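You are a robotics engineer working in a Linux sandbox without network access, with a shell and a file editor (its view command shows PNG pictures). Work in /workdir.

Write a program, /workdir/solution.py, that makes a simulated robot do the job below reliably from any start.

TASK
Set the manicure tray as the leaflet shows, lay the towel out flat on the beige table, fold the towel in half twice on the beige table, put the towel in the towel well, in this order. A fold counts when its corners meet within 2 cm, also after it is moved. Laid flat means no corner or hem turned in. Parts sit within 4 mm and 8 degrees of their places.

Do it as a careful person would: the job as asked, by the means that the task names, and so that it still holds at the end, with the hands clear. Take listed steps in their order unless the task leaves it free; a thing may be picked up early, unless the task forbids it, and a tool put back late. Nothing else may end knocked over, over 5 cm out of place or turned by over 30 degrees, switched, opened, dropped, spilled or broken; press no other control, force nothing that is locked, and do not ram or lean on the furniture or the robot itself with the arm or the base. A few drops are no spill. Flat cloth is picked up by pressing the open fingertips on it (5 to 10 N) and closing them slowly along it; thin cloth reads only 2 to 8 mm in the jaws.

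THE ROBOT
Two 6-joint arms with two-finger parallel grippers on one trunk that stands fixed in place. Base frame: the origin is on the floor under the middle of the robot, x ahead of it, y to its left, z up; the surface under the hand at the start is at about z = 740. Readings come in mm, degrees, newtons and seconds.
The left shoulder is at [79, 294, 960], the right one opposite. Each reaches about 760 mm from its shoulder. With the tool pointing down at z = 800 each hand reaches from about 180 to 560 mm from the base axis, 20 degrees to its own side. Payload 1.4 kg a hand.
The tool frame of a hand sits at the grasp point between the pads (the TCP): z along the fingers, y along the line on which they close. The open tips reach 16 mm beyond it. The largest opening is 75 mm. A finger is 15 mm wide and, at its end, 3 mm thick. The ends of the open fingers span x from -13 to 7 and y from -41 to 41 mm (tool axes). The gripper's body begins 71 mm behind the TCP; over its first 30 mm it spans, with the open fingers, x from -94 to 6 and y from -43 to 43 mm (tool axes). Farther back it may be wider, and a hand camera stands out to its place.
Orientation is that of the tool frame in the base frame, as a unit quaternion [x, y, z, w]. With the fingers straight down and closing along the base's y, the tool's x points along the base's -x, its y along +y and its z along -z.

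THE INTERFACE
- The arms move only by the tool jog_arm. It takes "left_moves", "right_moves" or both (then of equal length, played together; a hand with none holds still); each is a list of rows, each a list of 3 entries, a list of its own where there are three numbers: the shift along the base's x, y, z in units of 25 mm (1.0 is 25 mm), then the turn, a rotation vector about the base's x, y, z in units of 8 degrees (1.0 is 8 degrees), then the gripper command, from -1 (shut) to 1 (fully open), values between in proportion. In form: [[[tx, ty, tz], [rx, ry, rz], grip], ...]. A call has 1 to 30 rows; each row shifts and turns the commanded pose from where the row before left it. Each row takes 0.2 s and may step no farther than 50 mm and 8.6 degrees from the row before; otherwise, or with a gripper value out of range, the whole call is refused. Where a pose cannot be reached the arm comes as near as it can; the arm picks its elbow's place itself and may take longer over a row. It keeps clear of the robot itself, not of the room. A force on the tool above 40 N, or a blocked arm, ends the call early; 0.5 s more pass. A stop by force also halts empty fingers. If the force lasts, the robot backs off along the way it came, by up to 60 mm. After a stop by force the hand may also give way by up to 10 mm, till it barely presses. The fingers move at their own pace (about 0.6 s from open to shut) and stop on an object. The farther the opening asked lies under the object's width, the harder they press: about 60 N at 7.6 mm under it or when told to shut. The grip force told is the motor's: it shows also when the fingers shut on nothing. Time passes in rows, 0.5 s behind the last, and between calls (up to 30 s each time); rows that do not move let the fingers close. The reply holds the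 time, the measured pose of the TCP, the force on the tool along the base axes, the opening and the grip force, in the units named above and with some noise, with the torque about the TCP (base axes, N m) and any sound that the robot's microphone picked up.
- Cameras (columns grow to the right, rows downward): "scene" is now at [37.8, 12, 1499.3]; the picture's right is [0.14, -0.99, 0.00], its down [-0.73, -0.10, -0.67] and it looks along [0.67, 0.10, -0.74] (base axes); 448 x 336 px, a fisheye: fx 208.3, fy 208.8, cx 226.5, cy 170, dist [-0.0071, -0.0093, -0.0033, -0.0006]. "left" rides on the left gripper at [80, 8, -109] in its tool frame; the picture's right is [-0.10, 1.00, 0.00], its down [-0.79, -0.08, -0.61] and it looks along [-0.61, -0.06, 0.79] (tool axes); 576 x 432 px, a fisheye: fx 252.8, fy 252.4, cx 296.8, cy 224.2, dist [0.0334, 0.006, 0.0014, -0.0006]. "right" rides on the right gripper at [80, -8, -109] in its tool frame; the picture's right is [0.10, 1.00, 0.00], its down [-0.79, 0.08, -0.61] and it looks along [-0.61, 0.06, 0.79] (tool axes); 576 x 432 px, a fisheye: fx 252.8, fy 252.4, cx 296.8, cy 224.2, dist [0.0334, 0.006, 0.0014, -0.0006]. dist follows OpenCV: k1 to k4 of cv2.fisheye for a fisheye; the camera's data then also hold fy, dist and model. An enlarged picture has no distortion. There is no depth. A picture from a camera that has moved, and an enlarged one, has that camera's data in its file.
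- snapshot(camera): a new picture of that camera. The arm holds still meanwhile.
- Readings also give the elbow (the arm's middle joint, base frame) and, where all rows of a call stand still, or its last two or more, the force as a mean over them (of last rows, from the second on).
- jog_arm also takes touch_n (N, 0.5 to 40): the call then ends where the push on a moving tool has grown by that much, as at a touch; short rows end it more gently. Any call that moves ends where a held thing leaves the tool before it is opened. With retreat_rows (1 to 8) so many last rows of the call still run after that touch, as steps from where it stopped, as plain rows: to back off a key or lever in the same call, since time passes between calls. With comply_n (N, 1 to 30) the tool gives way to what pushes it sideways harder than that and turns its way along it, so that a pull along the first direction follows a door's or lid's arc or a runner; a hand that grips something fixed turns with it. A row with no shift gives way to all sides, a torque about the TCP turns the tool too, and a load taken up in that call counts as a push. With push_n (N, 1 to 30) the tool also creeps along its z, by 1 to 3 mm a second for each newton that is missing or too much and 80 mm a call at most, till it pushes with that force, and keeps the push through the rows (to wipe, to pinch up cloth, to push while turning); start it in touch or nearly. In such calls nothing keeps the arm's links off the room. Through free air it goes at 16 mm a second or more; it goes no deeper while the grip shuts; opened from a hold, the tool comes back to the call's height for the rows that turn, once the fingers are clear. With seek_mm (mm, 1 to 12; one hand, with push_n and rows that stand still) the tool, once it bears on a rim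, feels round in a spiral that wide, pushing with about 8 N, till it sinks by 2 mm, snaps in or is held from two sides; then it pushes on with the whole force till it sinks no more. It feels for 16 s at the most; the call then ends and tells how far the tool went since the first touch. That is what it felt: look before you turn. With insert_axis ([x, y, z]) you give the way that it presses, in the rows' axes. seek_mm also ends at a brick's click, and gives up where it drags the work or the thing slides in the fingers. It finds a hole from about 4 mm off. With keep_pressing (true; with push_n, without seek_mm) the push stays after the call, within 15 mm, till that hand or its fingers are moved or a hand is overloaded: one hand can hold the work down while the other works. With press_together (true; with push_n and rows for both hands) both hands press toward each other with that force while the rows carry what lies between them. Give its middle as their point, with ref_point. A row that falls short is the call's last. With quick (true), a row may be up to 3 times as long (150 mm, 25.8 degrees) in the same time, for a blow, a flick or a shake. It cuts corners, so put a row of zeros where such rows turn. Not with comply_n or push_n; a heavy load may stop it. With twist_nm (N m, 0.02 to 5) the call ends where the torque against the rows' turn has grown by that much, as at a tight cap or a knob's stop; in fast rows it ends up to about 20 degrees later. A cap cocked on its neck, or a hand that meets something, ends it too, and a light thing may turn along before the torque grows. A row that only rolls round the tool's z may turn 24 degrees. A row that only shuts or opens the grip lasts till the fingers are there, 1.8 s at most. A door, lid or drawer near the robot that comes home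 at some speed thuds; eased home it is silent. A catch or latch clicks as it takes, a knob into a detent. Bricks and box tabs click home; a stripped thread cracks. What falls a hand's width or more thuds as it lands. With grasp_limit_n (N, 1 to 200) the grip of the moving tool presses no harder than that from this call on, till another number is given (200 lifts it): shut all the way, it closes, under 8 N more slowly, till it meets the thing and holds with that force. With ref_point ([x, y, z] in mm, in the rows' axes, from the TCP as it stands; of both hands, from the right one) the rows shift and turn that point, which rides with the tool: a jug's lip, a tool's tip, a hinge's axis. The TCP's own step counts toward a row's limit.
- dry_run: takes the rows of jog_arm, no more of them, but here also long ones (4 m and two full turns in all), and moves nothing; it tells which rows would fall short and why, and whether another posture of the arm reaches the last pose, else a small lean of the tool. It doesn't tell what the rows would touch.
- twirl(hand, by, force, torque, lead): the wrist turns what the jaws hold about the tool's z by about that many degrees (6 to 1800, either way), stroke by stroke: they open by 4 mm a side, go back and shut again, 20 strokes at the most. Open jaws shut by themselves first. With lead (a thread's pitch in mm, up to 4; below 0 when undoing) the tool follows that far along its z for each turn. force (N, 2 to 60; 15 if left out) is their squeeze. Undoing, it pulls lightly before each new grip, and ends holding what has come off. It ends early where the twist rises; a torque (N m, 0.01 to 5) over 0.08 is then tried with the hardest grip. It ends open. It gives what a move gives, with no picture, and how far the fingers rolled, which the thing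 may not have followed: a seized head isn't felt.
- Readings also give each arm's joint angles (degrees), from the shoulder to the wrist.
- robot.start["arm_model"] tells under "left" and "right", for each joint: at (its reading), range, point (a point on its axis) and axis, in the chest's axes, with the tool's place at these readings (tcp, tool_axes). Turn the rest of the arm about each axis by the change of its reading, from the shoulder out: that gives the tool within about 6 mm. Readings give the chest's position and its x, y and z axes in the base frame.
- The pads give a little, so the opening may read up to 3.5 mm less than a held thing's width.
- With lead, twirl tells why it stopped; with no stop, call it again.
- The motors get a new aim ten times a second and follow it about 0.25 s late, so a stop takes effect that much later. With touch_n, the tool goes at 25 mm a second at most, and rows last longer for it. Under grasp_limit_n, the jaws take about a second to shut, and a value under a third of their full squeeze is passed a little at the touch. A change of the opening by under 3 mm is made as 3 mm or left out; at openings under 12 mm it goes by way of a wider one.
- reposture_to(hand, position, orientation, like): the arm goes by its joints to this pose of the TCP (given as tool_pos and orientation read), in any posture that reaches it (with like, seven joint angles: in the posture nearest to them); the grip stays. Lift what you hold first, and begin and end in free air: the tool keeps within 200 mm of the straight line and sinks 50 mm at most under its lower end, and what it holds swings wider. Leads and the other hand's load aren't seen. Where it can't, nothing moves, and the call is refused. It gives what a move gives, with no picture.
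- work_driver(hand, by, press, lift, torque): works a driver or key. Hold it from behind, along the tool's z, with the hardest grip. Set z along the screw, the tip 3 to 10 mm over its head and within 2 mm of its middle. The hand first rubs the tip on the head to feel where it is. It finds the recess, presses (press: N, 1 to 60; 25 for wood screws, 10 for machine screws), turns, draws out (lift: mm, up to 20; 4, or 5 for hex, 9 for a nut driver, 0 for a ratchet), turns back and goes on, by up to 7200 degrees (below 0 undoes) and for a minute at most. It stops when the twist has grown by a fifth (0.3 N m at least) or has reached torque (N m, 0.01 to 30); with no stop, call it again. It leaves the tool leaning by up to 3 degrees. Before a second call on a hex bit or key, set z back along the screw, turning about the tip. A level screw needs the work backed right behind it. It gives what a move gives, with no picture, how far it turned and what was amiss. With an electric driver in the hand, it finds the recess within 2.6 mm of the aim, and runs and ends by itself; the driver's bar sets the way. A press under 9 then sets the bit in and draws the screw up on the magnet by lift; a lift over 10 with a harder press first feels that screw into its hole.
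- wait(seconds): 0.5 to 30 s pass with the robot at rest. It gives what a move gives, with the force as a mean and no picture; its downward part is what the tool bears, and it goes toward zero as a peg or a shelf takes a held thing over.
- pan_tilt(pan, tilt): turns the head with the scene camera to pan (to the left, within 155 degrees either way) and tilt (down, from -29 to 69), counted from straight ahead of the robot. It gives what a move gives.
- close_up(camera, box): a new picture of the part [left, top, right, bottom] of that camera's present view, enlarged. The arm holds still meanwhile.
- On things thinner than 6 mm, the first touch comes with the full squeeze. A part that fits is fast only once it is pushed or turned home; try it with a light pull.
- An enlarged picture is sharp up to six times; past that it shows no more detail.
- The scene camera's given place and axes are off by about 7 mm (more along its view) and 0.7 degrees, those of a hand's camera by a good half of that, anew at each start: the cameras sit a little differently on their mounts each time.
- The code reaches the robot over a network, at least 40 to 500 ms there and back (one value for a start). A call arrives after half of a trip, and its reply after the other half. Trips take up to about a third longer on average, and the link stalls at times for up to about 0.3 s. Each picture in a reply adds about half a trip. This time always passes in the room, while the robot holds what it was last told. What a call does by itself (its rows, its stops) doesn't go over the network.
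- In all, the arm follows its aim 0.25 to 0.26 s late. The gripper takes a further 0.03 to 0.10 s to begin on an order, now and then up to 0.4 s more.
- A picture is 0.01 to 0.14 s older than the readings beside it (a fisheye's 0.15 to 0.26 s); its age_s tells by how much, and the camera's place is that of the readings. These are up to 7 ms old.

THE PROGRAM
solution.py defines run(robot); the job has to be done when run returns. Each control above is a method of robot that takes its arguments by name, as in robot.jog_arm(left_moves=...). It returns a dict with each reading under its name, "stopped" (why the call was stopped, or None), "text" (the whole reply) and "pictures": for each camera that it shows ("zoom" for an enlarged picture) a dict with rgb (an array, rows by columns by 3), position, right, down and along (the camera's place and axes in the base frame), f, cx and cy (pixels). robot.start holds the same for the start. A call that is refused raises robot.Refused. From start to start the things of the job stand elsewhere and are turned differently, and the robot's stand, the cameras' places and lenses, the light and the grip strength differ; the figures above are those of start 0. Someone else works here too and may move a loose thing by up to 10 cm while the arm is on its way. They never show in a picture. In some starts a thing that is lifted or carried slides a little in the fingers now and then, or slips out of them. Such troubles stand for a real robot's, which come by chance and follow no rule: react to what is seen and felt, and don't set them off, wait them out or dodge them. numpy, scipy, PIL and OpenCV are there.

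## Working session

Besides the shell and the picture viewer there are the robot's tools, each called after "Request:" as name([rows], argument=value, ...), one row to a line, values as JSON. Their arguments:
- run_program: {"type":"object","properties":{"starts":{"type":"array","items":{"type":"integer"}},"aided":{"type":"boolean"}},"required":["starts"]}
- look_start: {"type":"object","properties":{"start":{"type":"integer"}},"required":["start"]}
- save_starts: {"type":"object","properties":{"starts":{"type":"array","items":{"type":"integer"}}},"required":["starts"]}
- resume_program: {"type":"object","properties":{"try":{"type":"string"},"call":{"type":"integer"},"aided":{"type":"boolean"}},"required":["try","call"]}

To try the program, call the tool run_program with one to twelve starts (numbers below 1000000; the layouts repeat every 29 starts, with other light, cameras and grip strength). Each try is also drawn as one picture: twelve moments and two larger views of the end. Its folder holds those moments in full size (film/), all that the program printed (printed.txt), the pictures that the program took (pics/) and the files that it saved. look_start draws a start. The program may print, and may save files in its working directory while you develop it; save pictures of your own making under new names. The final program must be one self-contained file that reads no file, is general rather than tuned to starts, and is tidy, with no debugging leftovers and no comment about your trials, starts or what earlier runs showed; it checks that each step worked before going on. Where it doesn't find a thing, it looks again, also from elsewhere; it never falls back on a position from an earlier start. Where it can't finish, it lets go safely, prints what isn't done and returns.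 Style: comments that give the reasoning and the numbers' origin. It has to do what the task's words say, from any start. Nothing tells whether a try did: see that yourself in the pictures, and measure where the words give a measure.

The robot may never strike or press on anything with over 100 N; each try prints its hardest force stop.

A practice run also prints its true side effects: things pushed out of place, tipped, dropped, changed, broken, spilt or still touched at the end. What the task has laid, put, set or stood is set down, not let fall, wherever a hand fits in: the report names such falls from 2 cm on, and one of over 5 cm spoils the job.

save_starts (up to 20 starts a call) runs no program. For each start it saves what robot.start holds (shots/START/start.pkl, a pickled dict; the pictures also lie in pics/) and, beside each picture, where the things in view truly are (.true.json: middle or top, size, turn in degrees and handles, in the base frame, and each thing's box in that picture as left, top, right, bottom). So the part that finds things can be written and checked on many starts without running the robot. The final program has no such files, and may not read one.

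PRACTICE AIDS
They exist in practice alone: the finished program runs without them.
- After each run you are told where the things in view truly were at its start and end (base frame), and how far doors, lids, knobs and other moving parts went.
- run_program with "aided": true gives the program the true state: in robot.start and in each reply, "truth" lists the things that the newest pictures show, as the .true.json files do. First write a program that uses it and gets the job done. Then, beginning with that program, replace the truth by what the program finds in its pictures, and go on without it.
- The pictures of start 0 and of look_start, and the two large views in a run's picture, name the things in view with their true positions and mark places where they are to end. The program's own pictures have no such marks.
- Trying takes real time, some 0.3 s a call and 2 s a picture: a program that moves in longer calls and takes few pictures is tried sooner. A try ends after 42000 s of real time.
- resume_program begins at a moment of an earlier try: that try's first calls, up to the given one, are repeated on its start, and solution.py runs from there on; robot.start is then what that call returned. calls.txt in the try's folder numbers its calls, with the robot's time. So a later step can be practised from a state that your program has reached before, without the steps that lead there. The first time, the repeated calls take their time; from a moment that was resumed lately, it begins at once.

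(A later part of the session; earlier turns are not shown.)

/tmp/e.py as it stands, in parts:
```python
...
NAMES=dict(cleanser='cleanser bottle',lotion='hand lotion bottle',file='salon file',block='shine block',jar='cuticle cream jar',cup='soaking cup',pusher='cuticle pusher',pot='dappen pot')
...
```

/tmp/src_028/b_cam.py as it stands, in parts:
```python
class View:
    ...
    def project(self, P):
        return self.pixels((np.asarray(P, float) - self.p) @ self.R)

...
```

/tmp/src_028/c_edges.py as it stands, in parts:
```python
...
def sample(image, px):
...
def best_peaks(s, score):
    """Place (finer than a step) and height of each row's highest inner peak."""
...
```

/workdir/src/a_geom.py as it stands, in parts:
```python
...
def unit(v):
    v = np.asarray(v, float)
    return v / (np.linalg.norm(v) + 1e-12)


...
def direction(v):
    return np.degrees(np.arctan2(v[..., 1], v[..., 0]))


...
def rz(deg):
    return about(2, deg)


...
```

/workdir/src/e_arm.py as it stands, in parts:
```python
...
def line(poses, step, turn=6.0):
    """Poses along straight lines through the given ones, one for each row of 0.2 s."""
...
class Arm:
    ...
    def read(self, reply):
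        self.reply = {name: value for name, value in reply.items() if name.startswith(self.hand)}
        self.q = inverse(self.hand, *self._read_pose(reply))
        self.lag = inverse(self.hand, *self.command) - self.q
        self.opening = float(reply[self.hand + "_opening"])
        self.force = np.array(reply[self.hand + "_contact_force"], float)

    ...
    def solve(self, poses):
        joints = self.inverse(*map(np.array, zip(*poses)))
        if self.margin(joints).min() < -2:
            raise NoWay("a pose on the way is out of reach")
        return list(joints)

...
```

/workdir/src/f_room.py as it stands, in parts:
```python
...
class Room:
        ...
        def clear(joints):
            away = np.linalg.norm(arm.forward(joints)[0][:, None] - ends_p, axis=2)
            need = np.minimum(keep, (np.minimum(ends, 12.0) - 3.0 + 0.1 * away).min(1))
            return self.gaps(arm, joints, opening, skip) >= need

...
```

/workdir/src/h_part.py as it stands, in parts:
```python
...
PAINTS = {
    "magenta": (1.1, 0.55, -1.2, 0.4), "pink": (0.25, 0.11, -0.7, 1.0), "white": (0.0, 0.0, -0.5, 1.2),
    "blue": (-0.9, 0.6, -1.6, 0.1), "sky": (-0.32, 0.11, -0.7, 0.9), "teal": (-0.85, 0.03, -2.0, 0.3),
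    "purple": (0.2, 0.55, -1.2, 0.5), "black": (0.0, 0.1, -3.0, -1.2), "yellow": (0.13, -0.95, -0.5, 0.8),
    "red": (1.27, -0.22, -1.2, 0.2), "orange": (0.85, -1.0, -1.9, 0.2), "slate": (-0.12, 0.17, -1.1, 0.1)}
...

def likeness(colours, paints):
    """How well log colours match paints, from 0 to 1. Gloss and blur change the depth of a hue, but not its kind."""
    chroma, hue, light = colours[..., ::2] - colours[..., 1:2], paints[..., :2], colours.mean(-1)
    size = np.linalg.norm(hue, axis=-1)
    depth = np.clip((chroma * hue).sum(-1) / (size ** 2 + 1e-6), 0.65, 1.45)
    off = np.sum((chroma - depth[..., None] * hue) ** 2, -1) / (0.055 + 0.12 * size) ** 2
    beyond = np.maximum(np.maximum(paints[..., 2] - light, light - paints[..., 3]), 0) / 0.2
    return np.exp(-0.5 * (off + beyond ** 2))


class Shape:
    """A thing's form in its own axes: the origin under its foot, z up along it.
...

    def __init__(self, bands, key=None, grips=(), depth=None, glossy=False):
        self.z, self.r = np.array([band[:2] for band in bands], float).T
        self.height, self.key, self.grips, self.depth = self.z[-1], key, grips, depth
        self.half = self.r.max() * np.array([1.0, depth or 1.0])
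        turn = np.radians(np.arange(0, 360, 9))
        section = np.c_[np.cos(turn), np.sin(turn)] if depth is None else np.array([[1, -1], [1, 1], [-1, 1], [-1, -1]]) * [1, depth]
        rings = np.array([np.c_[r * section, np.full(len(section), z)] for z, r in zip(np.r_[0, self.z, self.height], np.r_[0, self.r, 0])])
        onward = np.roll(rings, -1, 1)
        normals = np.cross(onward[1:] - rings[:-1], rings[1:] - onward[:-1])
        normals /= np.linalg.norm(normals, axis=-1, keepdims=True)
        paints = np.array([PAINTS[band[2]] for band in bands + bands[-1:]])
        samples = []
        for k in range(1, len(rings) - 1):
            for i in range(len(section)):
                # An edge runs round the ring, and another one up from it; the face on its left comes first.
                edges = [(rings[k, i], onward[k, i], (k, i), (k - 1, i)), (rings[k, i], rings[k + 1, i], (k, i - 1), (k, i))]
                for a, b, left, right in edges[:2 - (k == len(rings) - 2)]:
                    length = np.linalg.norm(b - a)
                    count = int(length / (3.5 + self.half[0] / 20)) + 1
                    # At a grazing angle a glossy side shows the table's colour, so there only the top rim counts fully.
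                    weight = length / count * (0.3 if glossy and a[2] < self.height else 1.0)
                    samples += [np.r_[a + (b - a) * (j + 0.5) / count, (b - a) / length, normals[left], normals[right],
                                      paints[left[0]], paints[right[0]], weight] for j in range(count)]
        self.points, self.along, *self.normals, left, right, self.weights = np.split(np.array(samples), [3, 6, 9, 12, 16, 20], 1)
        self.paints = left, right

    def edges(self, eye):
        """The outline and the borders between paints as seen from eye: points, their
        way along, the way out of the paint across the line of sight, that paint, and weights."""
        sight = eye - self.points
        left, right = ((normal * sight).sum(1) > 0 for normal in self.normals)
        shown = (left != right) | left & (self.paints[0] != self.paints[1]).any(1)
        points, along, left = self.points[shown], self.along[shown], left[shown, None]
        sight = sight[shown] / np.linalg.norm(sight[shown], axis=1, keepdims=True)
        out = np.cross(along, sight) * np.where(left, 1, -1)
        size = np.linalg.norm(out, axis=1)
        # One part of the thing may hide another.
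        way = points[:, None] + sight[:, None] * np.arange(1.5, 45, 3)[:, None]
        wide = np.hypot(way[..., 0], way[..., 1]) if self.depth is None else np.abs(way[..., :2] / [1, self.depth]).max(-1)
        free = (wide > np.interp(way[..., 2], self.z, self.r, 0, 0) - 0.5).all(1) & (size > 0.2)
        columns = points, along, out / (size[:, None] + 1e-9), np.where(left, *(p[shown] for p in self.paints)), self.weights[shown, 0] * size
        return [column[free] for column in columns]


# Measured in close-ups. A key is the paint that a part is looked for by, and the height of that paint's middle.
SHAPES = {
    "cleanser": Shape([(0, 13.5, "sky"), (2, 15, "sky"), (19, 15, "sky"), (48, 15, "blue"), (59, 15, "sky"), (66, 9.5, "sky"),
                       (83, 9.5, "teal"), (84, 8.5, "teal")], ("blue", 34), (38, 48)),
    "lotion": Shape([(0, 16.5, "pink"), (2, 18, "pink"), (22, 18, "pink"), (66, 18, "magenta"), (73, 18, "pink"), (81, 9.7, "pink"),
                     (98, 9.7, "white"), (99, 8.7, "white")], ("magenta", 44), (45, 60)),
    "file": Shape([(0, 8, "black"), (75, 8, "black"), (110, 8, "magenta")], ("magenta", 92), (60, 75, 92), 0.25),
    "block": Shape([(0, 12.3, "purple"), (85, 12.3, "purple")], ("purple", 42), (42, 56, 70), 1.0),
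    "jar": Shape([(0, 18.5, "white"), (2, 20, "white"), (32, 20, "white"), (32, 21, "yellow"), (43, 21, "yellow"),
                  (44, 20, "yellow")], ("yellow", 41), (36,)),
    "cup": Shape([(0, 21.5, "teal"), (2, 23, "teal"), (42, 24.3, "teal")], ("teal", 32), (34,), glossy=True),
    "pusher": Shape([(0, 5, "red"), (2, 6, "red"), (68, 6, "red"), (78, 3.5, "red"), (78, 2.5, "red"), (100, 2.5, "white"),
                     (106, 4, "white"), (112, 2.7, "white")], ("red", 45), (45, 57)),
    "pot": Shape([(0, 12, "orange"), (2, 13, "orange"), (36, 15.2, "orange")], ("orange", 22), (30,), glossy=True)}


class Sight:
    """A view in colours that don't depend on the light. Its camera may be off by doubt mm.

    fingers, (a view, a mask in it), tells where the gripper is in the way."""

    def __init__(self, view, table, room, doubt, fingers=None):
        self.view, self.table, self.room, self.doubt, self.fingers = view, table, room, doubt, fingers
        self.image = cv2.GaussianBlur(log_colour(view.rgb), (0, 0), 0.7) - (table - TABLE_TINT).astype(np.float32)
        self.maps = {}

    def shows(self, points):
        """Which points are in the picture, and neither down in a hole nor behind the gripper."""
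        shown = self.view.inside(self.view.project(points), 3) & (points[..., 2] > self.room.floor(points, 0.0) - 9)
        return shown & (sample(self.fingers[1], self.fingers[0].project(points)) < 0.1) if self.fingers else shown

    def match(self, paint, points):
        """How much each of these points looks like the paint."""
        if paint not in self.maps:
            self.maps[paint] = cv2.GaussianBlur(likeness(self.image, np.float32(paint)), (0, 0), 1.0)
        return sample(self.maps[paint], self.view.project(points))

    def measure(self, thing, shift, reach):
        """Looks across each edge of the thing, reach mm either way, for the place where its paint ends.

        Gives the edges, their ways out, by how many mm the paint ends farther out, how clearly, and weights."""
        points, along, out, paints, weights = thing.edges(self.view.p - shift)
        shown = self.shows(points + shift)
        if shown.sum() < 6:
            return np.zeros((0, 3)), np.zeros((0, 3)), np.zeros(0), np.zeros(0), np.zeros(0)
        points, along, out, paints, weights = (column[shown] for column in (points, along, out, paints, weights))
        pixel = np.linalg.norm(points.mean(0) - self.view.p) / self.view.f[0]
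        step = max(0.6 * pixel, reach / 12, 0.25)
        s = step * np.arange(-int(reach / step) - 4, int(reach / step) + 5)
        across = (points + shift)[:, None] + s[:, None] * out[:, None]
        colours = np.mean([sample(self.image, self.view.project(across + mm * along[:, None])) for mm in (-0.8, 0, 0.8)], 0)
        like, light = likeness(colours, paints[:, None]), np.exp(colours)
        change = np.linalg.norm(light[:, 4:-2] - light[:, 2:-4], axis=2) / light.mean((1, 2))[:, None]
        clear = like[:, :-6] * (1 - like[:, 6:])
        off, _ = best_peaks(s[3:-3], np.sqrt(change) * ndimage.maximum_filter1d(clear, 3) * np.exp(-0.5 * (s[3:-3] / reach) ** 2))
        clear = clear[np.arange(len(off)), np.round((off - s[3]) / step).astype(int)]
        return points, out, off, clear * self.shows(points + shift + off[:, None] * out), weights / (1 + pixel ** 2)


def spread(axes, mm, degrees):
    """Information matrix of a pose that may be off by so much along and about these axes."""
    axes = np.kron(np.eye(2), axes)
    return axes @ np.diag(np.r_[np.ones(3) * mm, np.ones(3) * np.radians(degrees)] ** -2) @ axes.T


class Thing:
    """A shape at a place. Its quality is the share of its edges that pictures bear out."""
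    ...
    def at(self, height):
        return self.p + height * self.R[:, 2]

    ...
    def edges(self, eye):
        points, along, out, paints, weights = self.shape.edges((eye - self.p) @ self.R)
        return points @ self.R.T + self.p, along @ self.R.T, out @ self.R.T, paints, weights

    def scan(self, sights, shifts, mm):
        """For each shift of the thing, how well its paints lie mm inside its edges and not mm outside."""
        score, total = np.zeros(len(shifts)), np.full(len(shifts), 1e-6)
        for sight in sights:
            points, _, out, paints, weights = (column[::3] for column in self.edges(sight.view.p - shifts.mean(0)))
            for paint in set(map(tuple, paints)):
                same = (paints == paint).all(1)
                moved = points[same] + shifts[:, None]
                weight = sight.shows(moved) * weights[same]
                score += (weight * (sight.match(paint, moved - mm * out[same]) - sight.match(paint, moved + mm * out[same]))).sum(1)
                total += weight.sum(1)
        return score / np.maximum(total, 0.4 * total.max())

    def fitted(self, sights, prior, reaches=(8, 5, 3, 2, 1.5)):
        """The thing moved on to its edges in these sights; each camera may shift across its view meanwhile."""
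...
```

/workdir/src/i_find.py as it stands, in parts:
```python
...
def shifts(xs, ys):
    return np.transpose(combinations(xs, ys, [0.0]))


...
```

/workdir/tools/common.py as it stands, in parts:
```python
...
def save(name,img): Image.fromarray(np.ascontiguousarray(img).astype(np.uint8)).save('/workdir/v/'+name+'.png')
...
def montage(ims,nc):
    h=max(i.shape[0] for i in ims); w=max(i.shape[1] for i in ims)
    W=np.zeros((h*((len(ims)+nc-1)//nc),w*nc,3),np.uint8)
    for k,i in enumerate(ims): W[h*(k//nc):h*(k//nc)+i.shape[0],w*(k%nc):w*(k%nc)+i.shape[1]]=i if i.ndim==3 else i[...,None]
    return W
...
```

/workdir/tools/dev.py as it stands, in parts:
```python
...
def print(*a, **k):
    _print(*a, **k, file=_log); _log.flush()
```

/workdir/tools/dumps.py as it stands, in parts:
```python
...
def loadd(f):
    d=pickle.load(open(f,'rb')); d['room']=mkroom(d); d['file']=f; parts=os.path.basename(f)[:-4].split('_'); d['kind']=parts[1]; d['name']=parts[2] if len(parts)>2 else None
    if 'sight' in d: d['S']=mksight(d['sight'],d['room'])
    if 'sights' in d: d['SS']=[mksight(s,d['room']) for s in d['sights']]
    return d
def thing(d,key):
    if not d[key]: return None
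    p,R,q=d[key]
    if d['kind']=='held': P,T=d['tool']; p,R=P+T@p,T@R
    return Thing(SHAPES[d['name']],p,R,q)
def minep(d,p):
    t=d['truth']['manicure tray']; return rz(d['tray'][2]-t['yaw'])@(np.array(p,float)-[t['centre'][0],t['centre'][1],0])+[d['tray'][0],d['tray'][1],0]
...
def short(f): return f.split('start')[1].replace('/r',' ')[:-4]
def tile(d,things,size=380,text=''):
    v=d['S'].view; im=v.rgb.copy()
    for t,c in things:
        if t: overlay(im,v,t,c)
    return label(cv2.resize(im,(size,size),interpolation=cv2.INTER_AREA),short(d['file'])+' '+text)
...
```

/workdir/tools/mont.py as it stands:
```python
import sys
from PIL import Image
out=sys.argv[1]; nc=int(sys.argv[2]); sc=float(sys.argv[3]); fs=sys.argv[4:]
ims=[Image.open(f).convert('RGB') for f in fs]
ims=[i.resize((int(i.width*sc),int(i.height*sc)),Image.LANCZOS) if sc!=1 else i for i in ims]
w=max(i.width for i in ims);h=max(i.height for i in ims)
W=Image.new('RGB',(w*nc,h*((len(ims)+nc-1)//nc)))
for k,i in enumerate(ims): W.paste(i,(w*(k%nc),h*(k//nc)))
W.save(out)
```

View /workdir/runs/046_start0/film.png

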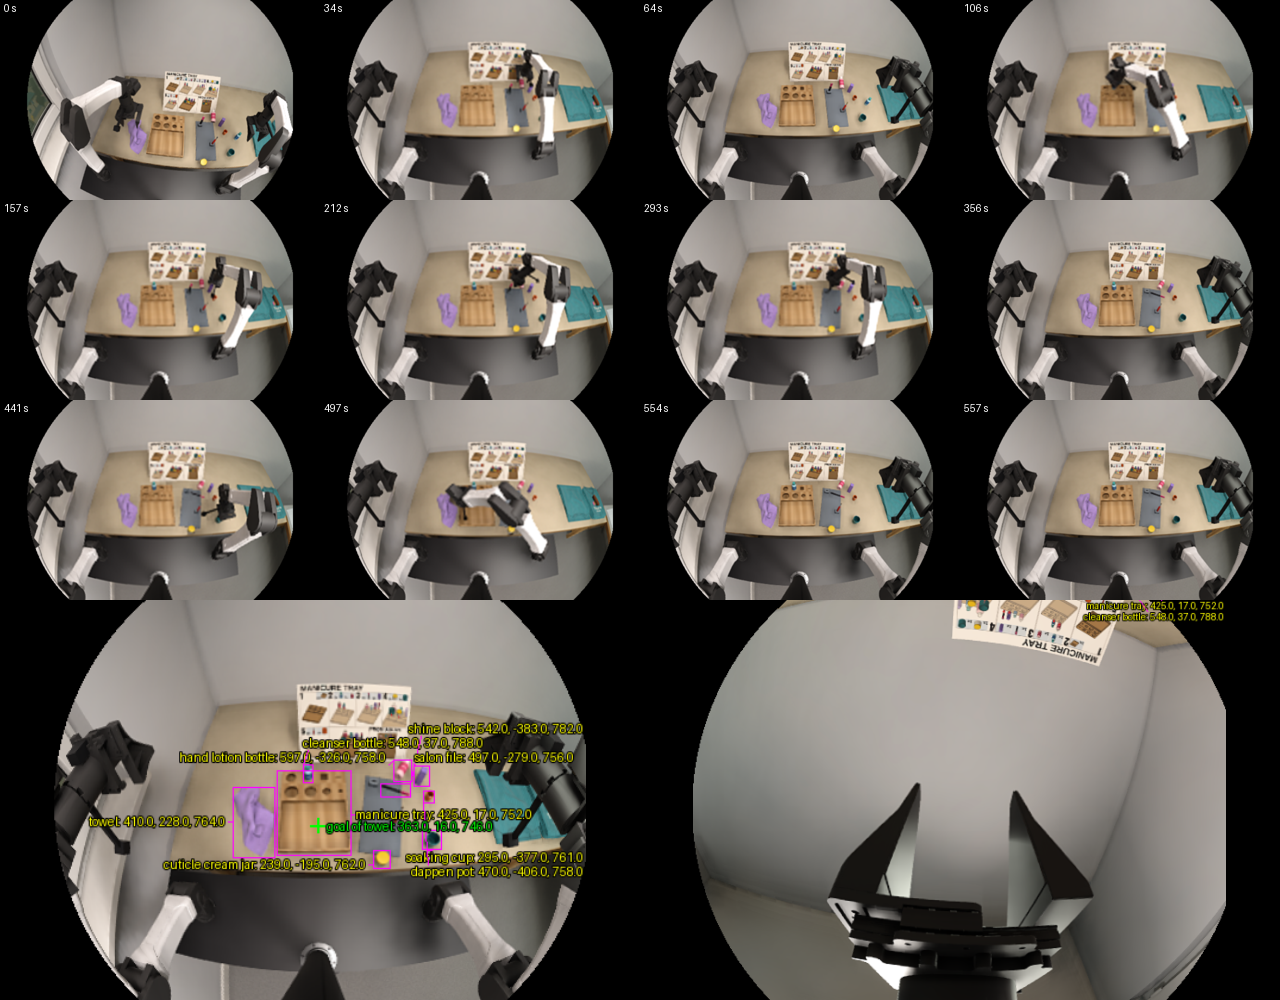

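```bash
cd /workdir && ls runs/046_start0/pics | grep right.png | tr '\n' ' '; python tools/mont.py v/m.png 3 0.9 runs/046_start0/pics/{212,224,230,235}_right.png runs/046_start0/film/06_293s.png 2>&1 | tail -1; python - <<'E'
exec(open('/workdir/tools/dumps.py').read().split("if __name__")[0])
for f in sorted(glob.glob('runs/046_start0/r0[12]*_file.pkl'))[:8]:
    d=loadd(f); t=d['truth']; print(short(f),d['tool'][0],[(k[:12],t[k]['centre'],t[k]['yaw'],t[k]['tilt']) for k in ('salon file','manicure board')])
E
```

```text
000_right.png 022_right.png 026_right.png 031_right.png 036_right.png 042_right.png 047_right.png 058_right.png 063_right.png 069_right.png 082_right.png 098_right.png 106_right.png 109_right.png 122_right.png 125_right.png 136_right.png 146_right.png 175_right.png 180_right.png 184_right.png 188_right.png 212_right.png 224_right.png 230_right.png 233_right.png 245_right.png 248_right.png 260_right.png 263_right.png 275_right.png 278_right.png 290_right.png 295_right.png 307_right.png 318_right.png 326_right.png 338_right.png 340_right.png 342_right.png 344_right.png 346_right.png 348_right.png 350_right.png 352_right.png 367_right.png 371_right.png 375_right.png 385_right.png 390_right.png 402_right.png 408_right.png 411_right.png 423_right.png 426_right.png 438_right.png 440_right.png 446_right.png 456_right.png 471_right.png 475_right.png 479_right.png 483_right.png 497_right.png 503_right.png 506_right.png 515_right.png 518_right.png 529_right.png 532_right.png 534_right.png 541_right.png 553_right.png FileNotFoundError: [Errno 2] No such file or directory: 'runs/046_start0/pics/235_right.png'
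0 018_pick_file [ 507.08 -259.24  866.52] [('salon file', [522.0, -215.0, 805.0], -90.0, 3), ('manicure boa', [410.0, -255.0, 754.0], -90.0, 0)]
0 019_held_file [ 511.64 -229.24  839.46] [('salon file', [518.0, -217.0, 831.0], -96.0, 1), ('manicure boa', [402.0, -249.0, 768.0], -95.0, 5)]
0 020_held_file [548.51 -86.72 840.73] [('salon file', [552.0, -74.0, 833.0], -88.0, 1), ('manicure boa', [444.0, -129.0, 775.0], -82.0, 5)]
0 021_held_file [548.84 -85.54 837.34] [('salon file', [552.0, -73.0, 829.0], -87.0, 1), ('manicure boa', [444.0, -128.0, 778.0], -82.0, 0)]
0 022_held_file [548.01 -86.21 839.59] [('salon file', [552.0, -74.0, 832.0], -88.0, 1), ('manicure boa', [444.0, -129.0, 776.0], -82.0, 4)]
0 023_held_file [548.86 -86.36 838.79] [('salon file', [552.0, -74.0, 831.0], -88.0, 1), ('manicure boa', [444.0, -129.0, 776.0], -82.0, 4)]
0 024_held_file [548.18 -86.16 839.47] [('salon file', [552.0, -73.0, 831.0], -88.0, 1), ('manicure boa', [444.0, -128.0, 776.0], -82.0, 5)]
0 025_held_file [548.38 -86.06 839.27] [('salon file', [552.0, -73.0, 831.0], -88.0, 1), ('manicure boa', [444.0, -128.0, 776.0], -82.0, 5)]
```

```bash
cd /workdir && sed -i 's/^if __name__==.*$/if sys.argv[0].endswith("dumps.py"):/' tools/dumps.py && cat > /tmp/slide.py <<'E'
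exec(open('/workdir/tools/dumps.py').read())
np.set_printoptions(precision=0,suppress=True)
for r in sorted(glob.glob('runs/%s_start*'%sys.argv[1])):
    seq=[]
    def flush():
        if seq:
            a=np.array([s[1] for s in seq]); dev=np.abs(a-a[0]).max(1)
            print(r[9:],seq[0][0],'err0',seq[0][2],'c',a[0],'dev',dev[:9].round().astype(int).tolist(),'tilt',[s[3] for s in seq[:9]])
        seq.clear()
    for f in sorted(glob.glob(r+'/r*.pkl')):
        if '_held_' not in f: flush(); continue
        d=pickle.load(open(f,'rb')); n=f[:-4].split('_')[-1]; t=d['truth'][NAMES[n]]; P,T=d['tool']; c=(minep(d,t['centre'])-P)@T
        p,R,_=d['guess']; seq.append((os.path.basename(f)[1:-4].replace('held_',''),c,p+R[:,2]*SHAPES[n].height/2-c,t['tilt']))
    flush()
E
python /tmp/slide.py 046 | sed 's/, /,/g; s/\. / /g; s/\.\]/]/g'
```

```text
start0 009_cleanser err0 [-0  1  0] c [-4 -1 -1] dev [0,2,1,2,2] tilt [1,4,5,4,5]
start0 019_file err0 [-1 -1 -0] c [2 1 8] dev [0,1,1,2,1,1,1,2,2] tilt [1,1,1,1,1,1,1,1,1]
start0 044_cup err0 [ 1  3 -1] c [ 6 -3 16] dev [0,1,1,2,2,4,4,4] tilt [1,1,22,10,11,7,7,7]
start0 055_cup err0 [ 1  2 -1] c [ 4 -2 16] dev [0,1,2,2,2,3,3,3,4] tilt [1,1,21,13,13,9,9,9,10]
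start14 003_lotion err0 [-2  7  0] c [-5 -7 -1] dev [0,6,6] tilt [2,3,3]
start14 009_cleanser err0 [-4  5  1] c [ 4 -5  9] dev [0,4,4] tilt [1,5,5]
start14 014_cleanser err0 [-2  1  3] c [-1 -1  1] dev [0,1,2] tilt [2,5,6]
start14 022_file err0 [-2 -2  2] c [1 2 7] dev [0,2,2] tilt [1,1,1]
start14 029_file err0 [ 2  1 -3] c [-3 -1 11] dev [0,1,1] tilt [5,1,1]
start14 034_cup err0 [-18  -3 -41] c [22  3 57] dev [0,414,417] tilt [0,0,0]
start16 003_lotion err0 [ 2 -1 -2] c [-5  1  4] dev [0,1,1] tilt [0,1,1]
start16 011_file err0 [-1 -1  2] c [3 1 6] dev [0,1,2,0,1,1,3,3,1] tilt [1,1,0,6,6,18,25,25,18]
start16 023_cup err0 [-1 -1 -1] c [ 4  1 16] dev [0,1,1] tilt [2,4,4]
start16 034_pot err0 [-4  1  0] c [ 1 -1 11] dev [0,5,5,5,5] tilt [2,1,19,19,39]
start19 004_lotion err0 [-1 -6 -1] c [ 6  6 13] dev [0,7,5,6,6,6,5] tilt [1,1,1,1,0,1,1]
start19 013_cleanser err0 [-5  1 -0] c [ 8 -1  9] dev [0,5,5] tilt [1,4,5]
start19 021_file err0 [-1 -3  1] c [2 3 7] dev [0,2,1] tilt [1,0,1]
start19 027_cup err0 [ 1 -3  1] c [ 4  3 15] dev [0,2,3,8,6,11,14,13,13] tilt [1,5,5,27,24,35,5,7,7]
start2 004_lotion err0 [ 0 -1 -1] c [-1  1  1] dev [0,2,2] tilt [2,1,2]
start2 009_cleanser err0 [-3 -1  0] c [-1  1 -0] dev [0,4,3] tilt [2,5,4]
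start2 017_file err0 [-2 -1  1] c [12  1 21] dev [0,2,2,4,4,6,7,5,7] tilt [1,1,1,9,9,11,8,9,8]
start2 041_file err0 [-2  1  2] c [-11  -1  23] dev [0,2,2] tilt [90,1,1]
start2 046_cup err0 [-4  2 -2] c [ 1 -2 18] dev [0,4,6,7,6,11,11,11,11] tilt [0,1,11,7,7,28,28,28,28]
start21 003_lotion err0 [-0  0 -2] c [-8 -0 -2] dev [0,1,1,2,1,1,1,1,1] tilt [2,2,2,6,6,6,6,6,6]
start21 034_cleanser err0 [-1 -1 -2] c [-3  1  2] dev [0,1,1] tilt [1,5,30]
start21 042_file err0 [-1  0  1] c [ 2 -0  6] dev [0,1,2] tilt [2,0,0]
start21 053_jar err0 [-2 -1  1] c [ 3  1 16] dev [0,1,2] tilt [2,1,1]
start25 005_lotion err0 [-2 -4 -2] c [-2  4  3] dev [0,5,4,4,4,4,4] tilt [1,4,4,4,4,4,3]
start25 015_cleanser err0 [-3  0  1] c [ 4 -0  8] dev [0,3,3] tilt [1,4,4]
start25 024_file err0 [-3  0  2] c [32 -0 19] dev [0,1] tilt [2,87]
start25 028_cup err0 [-2  3  0] c [10 -3 14] dev [0,3,4] tilt [0,1,1]
start25 033_jar err0 [-1 -2  1] c [ 8  2 14] dev [0,2,3] tilt [1,2,2]
start25 039_pot err0 [-2  2  2] c [11 -2 11] dev [0,1,1] tilt [2,2,1]
start26 003_lotion err0 [-1 -2 -1] c [-7  2  1] dev [0,4,4] tilt [2,3,3]
start26 008_cleanser err0 [ 1 -3 -4] c [ 2  3 12] dev [0,4,4] tilt [1,5,5]
start26 013_cleanser err0 [-3  0  3] c [-2 -0 -3] dev [0,2,1] tilt [2,1,1]
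start26 021_file err0 [-3  1  2] c [ 7 -1  6] dev [0,1,2,1,0,1,1,1,2] tilt [1,1,1,9,5,10,7,13,10]
start27 003_lotion err0 [ 2  1 -2] c [-4 -1  3] dev [0,1,1] tilt [2,0,0]
start27 011_file err0 [-3 -2  2] c [2 2 4] dev [0,4,3] tilt [3,3,3]
start27 016_cup err0 [ 2 -0 -3] c [ 5  0 16] dev [0,2,3,6,6,9,10] tilt [2,2,4,20,21,29,10]
start27 026_jar err0 [ 2 -1 -1] c [ 4  1 17] dev [0,2,1,2,3,2,2,3,3] tilt [1,0,7,5,4,3,11,6,6]
start27 039_jar err0 [ 1 -1 -1] c [ 2  1 16] dev [0,1,2] tilt [1,1,0]
start27 045_pot err0 [-3 -2 -1] c [ 1  2 15] dev [0,4,4,4,4] tilt [0,8,7,7,6]
start5 003_lotion err0 [-1  3 -2] c [-1 -3  2] dev [0,0,2] tilt [3,1,2]
start5 010_cleanser err0 [ 1  3 -3] c [-0 -3 13] dev [0,1,1] tilt [2,6,6]
start5 018_file err0 [-2  3  2] c [ 2 -3  4] dev [0,2,2,2,3] tilt [0,1,1,2,30]
start5 029_cup err0 [-2  4  1] c [ 3 -4 13] dev [0,5,6,5,6,6,4,5,6] tilt [1,21,21,24,23,22,23,27,3]
start5 042_jar err0 [-1  5 -3] c [-0 -5 19] dev [0,3,3] tilt [89,4,4]
start5 047_pot err0 [-2  2  1] c [ 1 -2 11] dev [0,4,4,4,4,4,2] tilt [2,18,18,18,19,19,35]
start7 003_lotion err0 [-4  1 -3] c [ 3 -1  2] dev [0,4,5] tilt [2,1,1]
start7 013_file err0 [-3 -0  0] c [3 0 8] dev [0,2,2] tilt [2,0,0]
start7 020_cup err0 [-1  1  0] c [ 9 -1 13] dev [0,3,3] tilt [15,4,4]
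start7 025_jar err0 [-3  0 -1] c [ 6 -0 17] dev [0,3,3] tilt [1,2,1]
```

```bash
cd /workdir && cat > /tmp/side.py <<'E'
exec(open('/workdir/tools/dumps.py').read())
best={}
for f in sorted(glob.glob('runs/046_start*/r*_pick_*.pkl')):
    d=pickle.load(open(f,'rb')); n=f[:-4].split('_')[-1]
    if not d['found'] or d['truth'][NAMES[n]]['tilt']>4: continue
    p,R,q=d['found']; v=d['sight']['view']; e=unit(v['p']-p-R[:,2]*SHAPES[n].height/2)
    best.setdefault(n,[]).append((abs(e[2])-0.3*q,f))
ims=[]
for n in ('lotion','cleanser','pusher','file','jar','cup','pot'):
    f=sorted(best[n])[0][1]; d=loadd(f); t=thing(d,'found'); v=d['S'].view; H=t.shape.height; k=6 if H>60 else 7
    ax=t.R[:,2]; u=unit(np.cross(ax,v.p-t.middle)); W=t.shape.half[0]+4
    a,b=np.meshgrid(np.arange(-W,W,1/k),np.arange(H+5,-5,-1/k))
    im=cv2.remap(v.rgb,v.project(t.p+a[...,None]*u+b[...,None]*ax).astype(np.float32),None,cv2.INTER_CUBIC)
    im=(255*(im/255.)**0.75).astype(np.uint8)
    for z in range(0,int(H)+5,5): y=int((H+5-z)*k); cv2.line(im,(0,y),(12 if z%10==0 else 6,y),(255,255,0),1); z%10 or cv2.putText(im,str(z),(12,y+4),0,.35,(255,255,0),1)
    for z,r in zip(t.shape.z,t.shape.r):
        for s in (-1,1): cv2.circle(im,(int((W+s*r)*k),int((H+5-z)*k)),2,(0,255,0),-1)
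    print(n,f,math.degrees(math.asin(unit(v.p-t.middle)[2]))); ims.append(im)
H=max(i.shape[0] for i in ims)
pad=lambda i,h,w=None: np.pad(i,((0,h-i.shape[0]),(0,(w or i.shape[1])-i.shape[1]),(0,0)))
w=max(i.shape[1] for i in ims[4:6]); col=np.vstack([pad(i,i.shape[0],w) for i in ims[4:6]]); H=max(H,len(col))
save('m',np.hstack([pad(i,H) for i in ims[:4]+[col,ims[6]]]))
E
python /tmp/side.py
```

```text
lotion runs/046_start26/r002_pick_lotion.pkl 21.940862587538724
cleanser runs/046_start25/r014_pick_cleanser.pkl 12.813426472562382
pusher runs/046_start7/r037_pick_pusher.pkl 51.486885157804174
file runs/046_start25/r023_pick_file.pkl 10.386761196000352
jar runs/046_start27/r037_pick_jar.pkl 15.652424339543034
cup runs/046_start0/r064_pick_cup.pkl 9.023483476779699
pot runs/046_start25/r038_pick_pot.pkl 36.091727379883956
```

View /workdir/v/m.png

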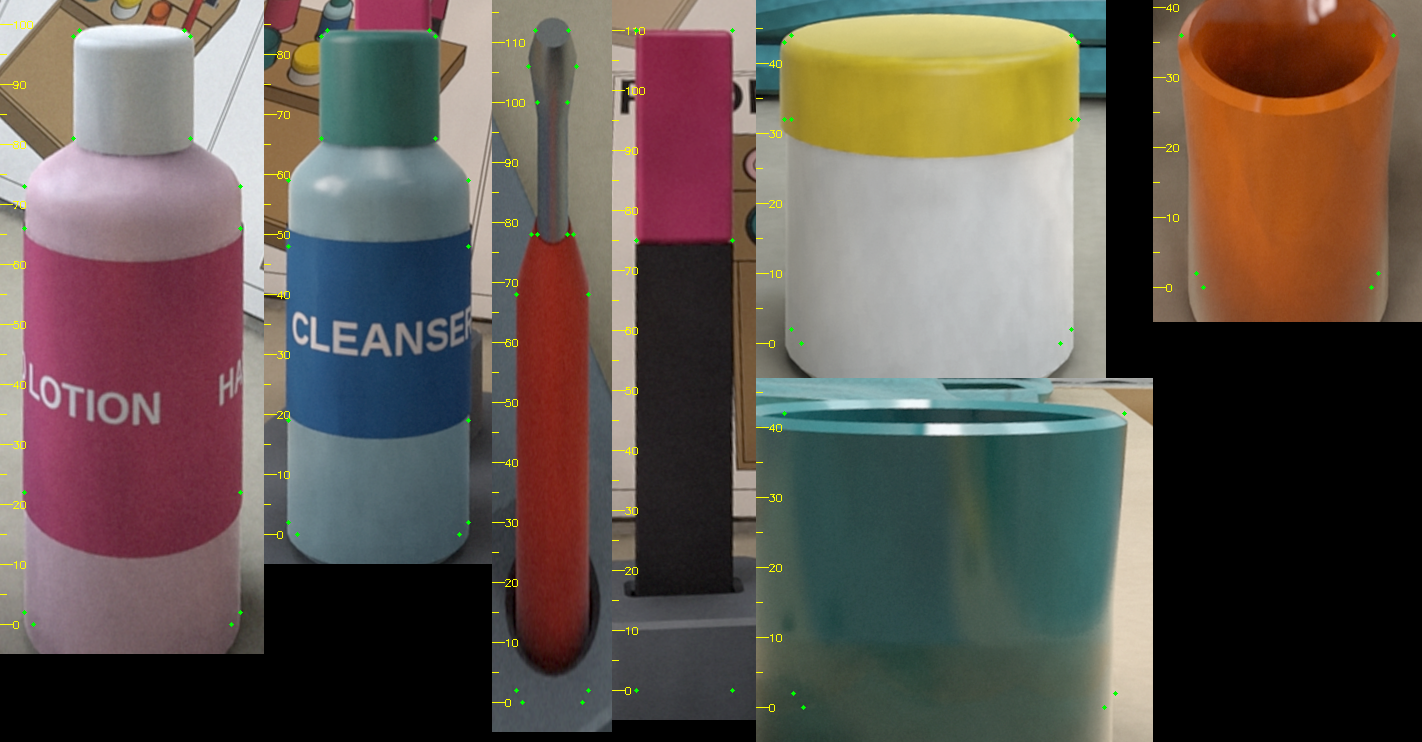

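```bash
cd /workdir && cat /tmp/ed.py && python - <<'E'
exec(open('/tmp/ed.py').read())
s=open('src/h_part.py').read()
a=s.index('    def measure(self, thing, shift, reach):'); b=s.index('def spread(')
s=s[:a]+'''    def measure(self, thing, shift, reach):
        """Looks across each edge of the thing, reach mm either way, for a sharp step with its paint inside.

        Gives the edges, their ways out, by how many mm the step lies farther out, how clear it is, and weights."""
        points, along, out, paints, weights = thing.edges(self.view.p - shift)
        shown = self.shows(points + shift)
        if shown.sum() < 6:
            return np.zeros((0, 3)), np.zeros((0, 3)), np.zeros(0), np.zeros(0), np.zeros(0)
        points, along, out, paints, weights = (column[shown] for column in (points, along, out, paints, weights))
        pixel = np.linalg.norm(points.mean(0) - self.view.p) / self.view.f[0]
        step = max(0.7 * pixel, reach / 14, 0.2)
        deep, count = 4 + int(thing.shape.gloss / step), int(reach / step) + 1
        s = step * np.arange(-count - deep, count + 5)
        across = (points + shift)[:, None] + s[:, None] * out[:, None]
        colours = np.mean([sample(self.image, self.view.project(across + mm * along[:, None])) for mm in (-1, 0, 1)], 0)
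        like, light = likeness(colours, paints[:, None, :4], self.shade), np.exp(colours)
        k = deep + np.arange(2 * count + 1)
        # A shadow or a gleam fades over many pixels; an edge is what changes faster than that.
        fine, slow = (np.linalg.norm(light[:, k + n] - light[:, k - n], axis=2) / n for n in (1, 4))
        sharp = np.maximum(fine - slow, 0) / (light.mean((1, 2))[:, None] + 0.1)
        inside = np.max([like[:, k - n] for n in range(2, deep + 1)], 0)
        outside = likeness(colours[:, k + 3], paints[:, None, :4]) * paints[:, 4:]
        clear = (0.15 + 0.85 * inside) * (1 - 0.8 * outside)
        off, _ = best_peaks(s[k], np.sqrt(sharp) * ndimage.uniform_filter1d(clear, 3) * np.exp(-0.5 * (s[k] / reach) ** 2))
        clear = (clear * sharp / (sharp + 0.05))[np.arange(len(off)), np.round(off / step).astype(int) + count]
        return points, out, off, clear * self.shows(points + shift + off[:, None] * out), weights / (1 + pixel ** 2)


'''+s[b:]
s=s.replace('''def likeness(colours, paints):
    """How well log colours match paints, from 0 to 1. Gloss and blur change the depth of a hue, but not its kind."""''','''def likeness(colours, paints, shade=0.0):
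    """How well log colours match paints, from 0 to 1. Gloss and blur change the depth of a hue, but not its kind.

    In the shade of a hand a paint may be so much darker, and what is nearly black shows no hue."""''')
s=s.replace('''np.maximum(paints[..., 2] - light, light''','''np.maximum(paints[..., 2] - shade - light, light''')
s=s.replace('''    return np.exp(-0.5 * (off + beyond ** 2))''','''    return np.exp(-0.5 * (off * (np.clip(light + 2.1, 0, 1) if shade else 1) + beyond ** 2))''')
s=s.replace('''def __init__(self, view, table, room, doubt, fingers=None):
        self.view, self.table, self.room, self.doubt, self.fingers = view, table, room, doubt, fingers
''','''def __init__(self, view, table, room, doubt, fingers=None, shade=0.0):
        self.view, self.table, self.room, self.doubt, self.fingers, self.shade = view, table, room, doubt, fingers, shade
''')
s=s.replace('''def __init__(self, bands, key=None, grips=(), depth=None, glossy=False):''','''def __init__(self, bands, key=None, grips=(), depth=None, gloss=0.5):''')
s=s.replace('''self.height, self.key, self.grips, self.depth = self.z[-1], key, grips, depth''','''self.height, self.key, self.grips, self.depth, self.gloss = self.z[-1], key, grips, depth, gloss''')
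s=s.replace('''        paints = np.array([PAINTS[band[2]] for band in bands + bands[-1:]])''','''        # A last band that runs flat is a rim round an opening, whose edge has the same paint on both sides.
        paints = np.array([PAINTS[band[2]] + (1,) for band in bands + bands[-1:]])
        paints[-1, 4] = self.z[-2] < self.height''')
s=s.replace('''                    # At a grazing angle a glossy side shows the table's colour, so there only the top rim counts fully.
                    weight = length / count * (0.3 if glossy and a[2] < self.height else 1.0)
''','')
s=s.replace("paints[left[0]], paints[right[0]], weight] for","paints[left[0]], paints[right[0]], length / count] for")
s=s.replace("[3, 6, 9, 12, 16, 20], 1)","[3, 6, 9, 12, 17, 22], 1)")
s=s.replace('''        points, along, left = self.points[shown], self.along[shown], left[shown, None]
''','''        points, along, left = self.points[shown], self.along[shown], (left & (self.paints[1][:, 4] > 0) | ~right)[shown, None]
''')
s=s.replace('''            points, _, out, paints, weights = (column[::3] for column in self.edges(sight.view.p - shifts.mean(0)))
            for paint in set(map(tuple, paints)):
                same = (paints == paint).all(1)''','''            points, _, out, paints, weights = (column[::3] for column in self.edges(sight.view.p - shifts.mean(0)))
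            for paint in set(map(tuple, paints[paints[:, 4] > 0])):
                same = (paints == paint).all(1)''')
a=s.index('SHAPES = {'); b=s.index('class Sight')
s=s[:a]+'''SHAPES = {
    "cleanser": Shape([(0, 13.8, "sky"), (1.5, 15, "sky"), (19, 15.1, "sky"), (51.5, 15.1, "blue"), (59, 15, "sky"), (62.5, 13.3, "sky"),
                       (66, 9.8, "sky"), (83, 9.8, "teal"), (84, 9, "teal")], ("blue", 34), (38, 48)),
    "lotion": Shape([(0, 16.8, "pink"), (1.5, 18, "pink"), (21, 18.1, "pink"), (67, 18.1, "magenta"), (73, 18, "pink"), (77, 16, "pink"),
                     (81, 10, "pink"), (98, 10, "white"), (99, 9, "white")], ("magenta", 44), (45, 60)),
    "file": Shape([(0, 8, "black"), (75, 8, "black"), (110, 8, "magenta")], ("magenta", 92), (60, 75, 92), 0.25),
    "block": Shape([(0, 12.3, "purple"), (85, 12.3, "purple")], ("purple", 42), (42, 56, 70), 1.0),
    "jar": Shape([(0, 18.8, "white"), (1.5, 20.3, "white"), (32, 20.3, "white"), (32, 21, "yellow"), (43, 21, "yellow"),
                  (44, 20, "yellow")], ("yellow", 41), (36,)),
    "cup": Shape([(0, 21.5, "teal"), (1.5, 22.5, "teal"), (41, 24.5, "teal"), (42, 23.7, "teal"), (42, 21.5, "teal")],
                 ("teal", 32), (34,), gloss=4.0),
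    "pusher": Shape([(0, 5, "red"), (2, 6, "red"), (68, 6, "red"), (78, 3.5, "red"), (78, 2.5, "red"), (100, 2.5, "white"),
                     (106, 4, "white"), (112, 2.7, "white")], ("red", 45), (45, 57)),
    "pot": Shape([(0, 12.8, "orange"), (1.5, 13.8, "orange"), (35, 15.4, "orange"), (36, 14.6, "orange"), (36, 12.6, "orange")],
                 ("orange", 22), (30,), gloss=4.0)}


'''+s[b:]
s=s.replace("likeness(self.image, np.float32(paint))","likeness(self.image, np.float32(paint), self.shade)")
open('src/h_part.py','w').write(s)
E
cat > /tmp/shape.py <<'E'
exec(open('/workdir/tools/dumps.py').read())
name=sys.argv[1]; sh=SHAPES[name]
src=open('/workdir/src/h_part.py').read(); import ast
call=[v for k,v in zip(*[(n.value.keys,n.value.values) for n in ast.parse(src).body if isinstance(n,ast.Assign) and n.targets[0].id=='SHAPES'][0]) if k.value==name][0]
bands=[list(b) for b in ast.literal_eval(call.args[0])]
D=[]
for f in sorted(glob.glob('runs/04[6-9]_start*/r*_pick_%s.pkl'%name)):
    d=loadd(f)
    if d['found'] and d['truth'][NAMES[name]]['tilt']<1:
        t=thing(d,'found'); z=d['truth'][NAMES[name]]['foot_top_z'][0]; top=t.at(sh.height*0.9)
        R=np.eye(3) if sh.depth is None else rz(direction(t.R[:,0]))
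        D.append([d,Thing(sh,at(top,z),R)])
print(len(D))
K=len(bands); z0=np.array([b[0] for b in bands],float); r0=np.array([b[1] for b in bands],float); x=np.zeros(2*K)
for it in range(5):
    sh=Shape([(z0[k]+x[k],r0[k]+x[K+k],bands[k][2]) for k in range(K)],sh.key,sh.grips,sh.depth,sh.gloss)
    H=np.zeros((2*K,2*K)); g=np.zeros(2*K); Q=[]
    for e in D:
        d,t=e; prior=spread(np.eye(3),(4,4,1.5),(0.4,0.4,8))
        t=Thing(sh,t.p,t.R).fitted([d['S']],prior,(4,3,2,1.5) if it==0 else (1.5,1.5)); e[1]=t; Q.append(t.quality)
        if t.quality<0.35: continue
        P,out,off,clear,w=d['S'].measure(t,np.zeros(3),1.5); own=(P-t.p)@t.R; o=out@t.R
        r=np.hypot(own[:,0],own[:,1]) if sh.depth is None else np.abs(own[:,:2]/[1,sh.depth]).max(1); rad=np.c_[own[:,:2]/r[:,None],0*r]
        A=np.zeros((len(P),2*K)); prof=np.c_[sh.z,sh.r]
        for i in range(len(P)):
            a,b=prof[:-1],prof[1:]; q=np.array([own[i,2],r[i]]); tt=np.clip(((q-a)*(b-a)).sum(1)/((b-a)**2).sum(1),0,1); k=np.linalg.norm(a+(b-a)*tt[:,None]-q,axis=1).argmin()
            for kk,ww in ((k,1-tt[k]),(k+1,tt[k])): A[i,kk]+=ww*o[i,2]; A[i,K+kk]+=ww*(o[i]@rad[i])
        J=np.c_[out,np.cross(P-t.middle,out)]; W=clear*w/15/0.3**2/(1+(off/0.7)**2)**2
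        Hp=J.T@(J*W[:,None])+prior; B=J.T@(A*W[:,None]); Hi=np.linalg.inv(Hp)
        H+=A.T@(A*W[:,None])-B.T@Hi@B; g+=A.T@(W*off)-B.T@Hi@(J.T@(W*off))
    s=np.r_[np.ones(K)*1.0,np.ones(K)*0.6]; s[0]=0.01; s[:K][z0==z0[-1]]=0.01
    pr=np.diag(s**-2.0)
    for k in range(K-1):
        if z0[k]==z0[k+1]: v=np.zeros(2*K); v[k]=1; v[k+1]=-1; pr+=1e5*np.outer(v,v)
    x+=np.linalg.solve(H+pr,g-pr@x)
    if it in(0,4): print('q',np.round(np.percentile(Q,[0,25,50,75]),2))
print(name,[(round(z0[k]+x[k],1),round(r0[k]+x[K+k],1)) for k in range(K)].__repr__().replace('np.float64',''))
save('m_'+name,montage([tile(d,[(t,(0,255,0))],300,'%.2f'%t.quality) for d,t in sorted(D,key=lambda e:e[1].quality)[::max(1,len(D)//5)][:5]],5))
E
for n in lotion cleanser jar cup pot block pusher; do python /tmp/shape.py $n; done; python tools/mont.py v/m.png 1 1 v/m_{lotion,cleanser,jar,cup,pot}.png
```

```text
def sub(f,a,b,n=1):
    s=open(f).read(); assert a in s,(f,a[:60]); open(f,'w').write(s.replace(a,b) if n==0 else s.replace(a,b,n))
def cut(f,a,b,new):
    s=open(f).read(); i=s.index(a); j=s.index(b,i) if b else len(s); open(f,'w').write(s[:i]+new+s[j:])
14
q [0.35 0.43 0.48 0.5 ]
q [0.36 0.45 0.5  0.52]
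lotion [((0.0), (16.7)), ((1.4), (18.1)), ((21.5), (18.5)), ((66.8), (18.4)), ((73.4), (18.0)), ((76.4), (16.1)), ((80.9), (10.1)), ((97.5), (10.1)), ((99.0), (9.0))]
12
q [0.52 0.59 0.62 0.63]
q [0.62 0.69 0.7  0.72]
cleanser [((0.0), (13.8)), ((0.8), (15.1)), ((21.0), (15.5)), ((51.6), (15.5)), ((59.1), (15.0)), ((61.9), (13.1)), ((65.5), (10.1)), ((82.8), (10.1)), ((84.0), (8.8))]
12
q [0.42 0.45 0.48 0.52]
q [0.43 0.46 0.49 0.54]
jar [((0.0), (18.6)), ((1.5), (20.2)), ((31.7), (20.7)), ((31.7), (21.0)), ((42.8), (21.1)), ((44.0), (20.1))]
17
q [0.51 0.62 0.64 0.66]
q [0.51 0.65 0.65 0.67]
cup [((0.0), (21.3)), ((1.5), (22.7)), ((41.2), (24.0)), ((42.0), (24.5)), ((42.0), (21.5))]
12
q [0.4  0.46 0.57 0.66]
q [0.44 0.51 0.62 0.69]
pot [((-0.0), (12.9)), ((0.8), (13.7)), ((35.7), (15.3)), ((36.0), (14.9)), ((36.0), (13.1))]
20
q [0.69 0.72 0.75 0.76]
q [0.72 0.75 0.76 0.79]
block [((0.0), (12.6)), ((85.0), (12.6))]
15
q [0.51 0.54 0.55 0.56]
q [0.52 0.55 0.57 0.58]
pusher [((0.0), (5.0)), ((2.0), (6.1)), ((68.4), (6.1)), ((78.6), (3.1)), ((78.6), (2.4)), ((99.8), (2.8)), ((106.5), (4.2)), ((112.0), (2.5))]
```

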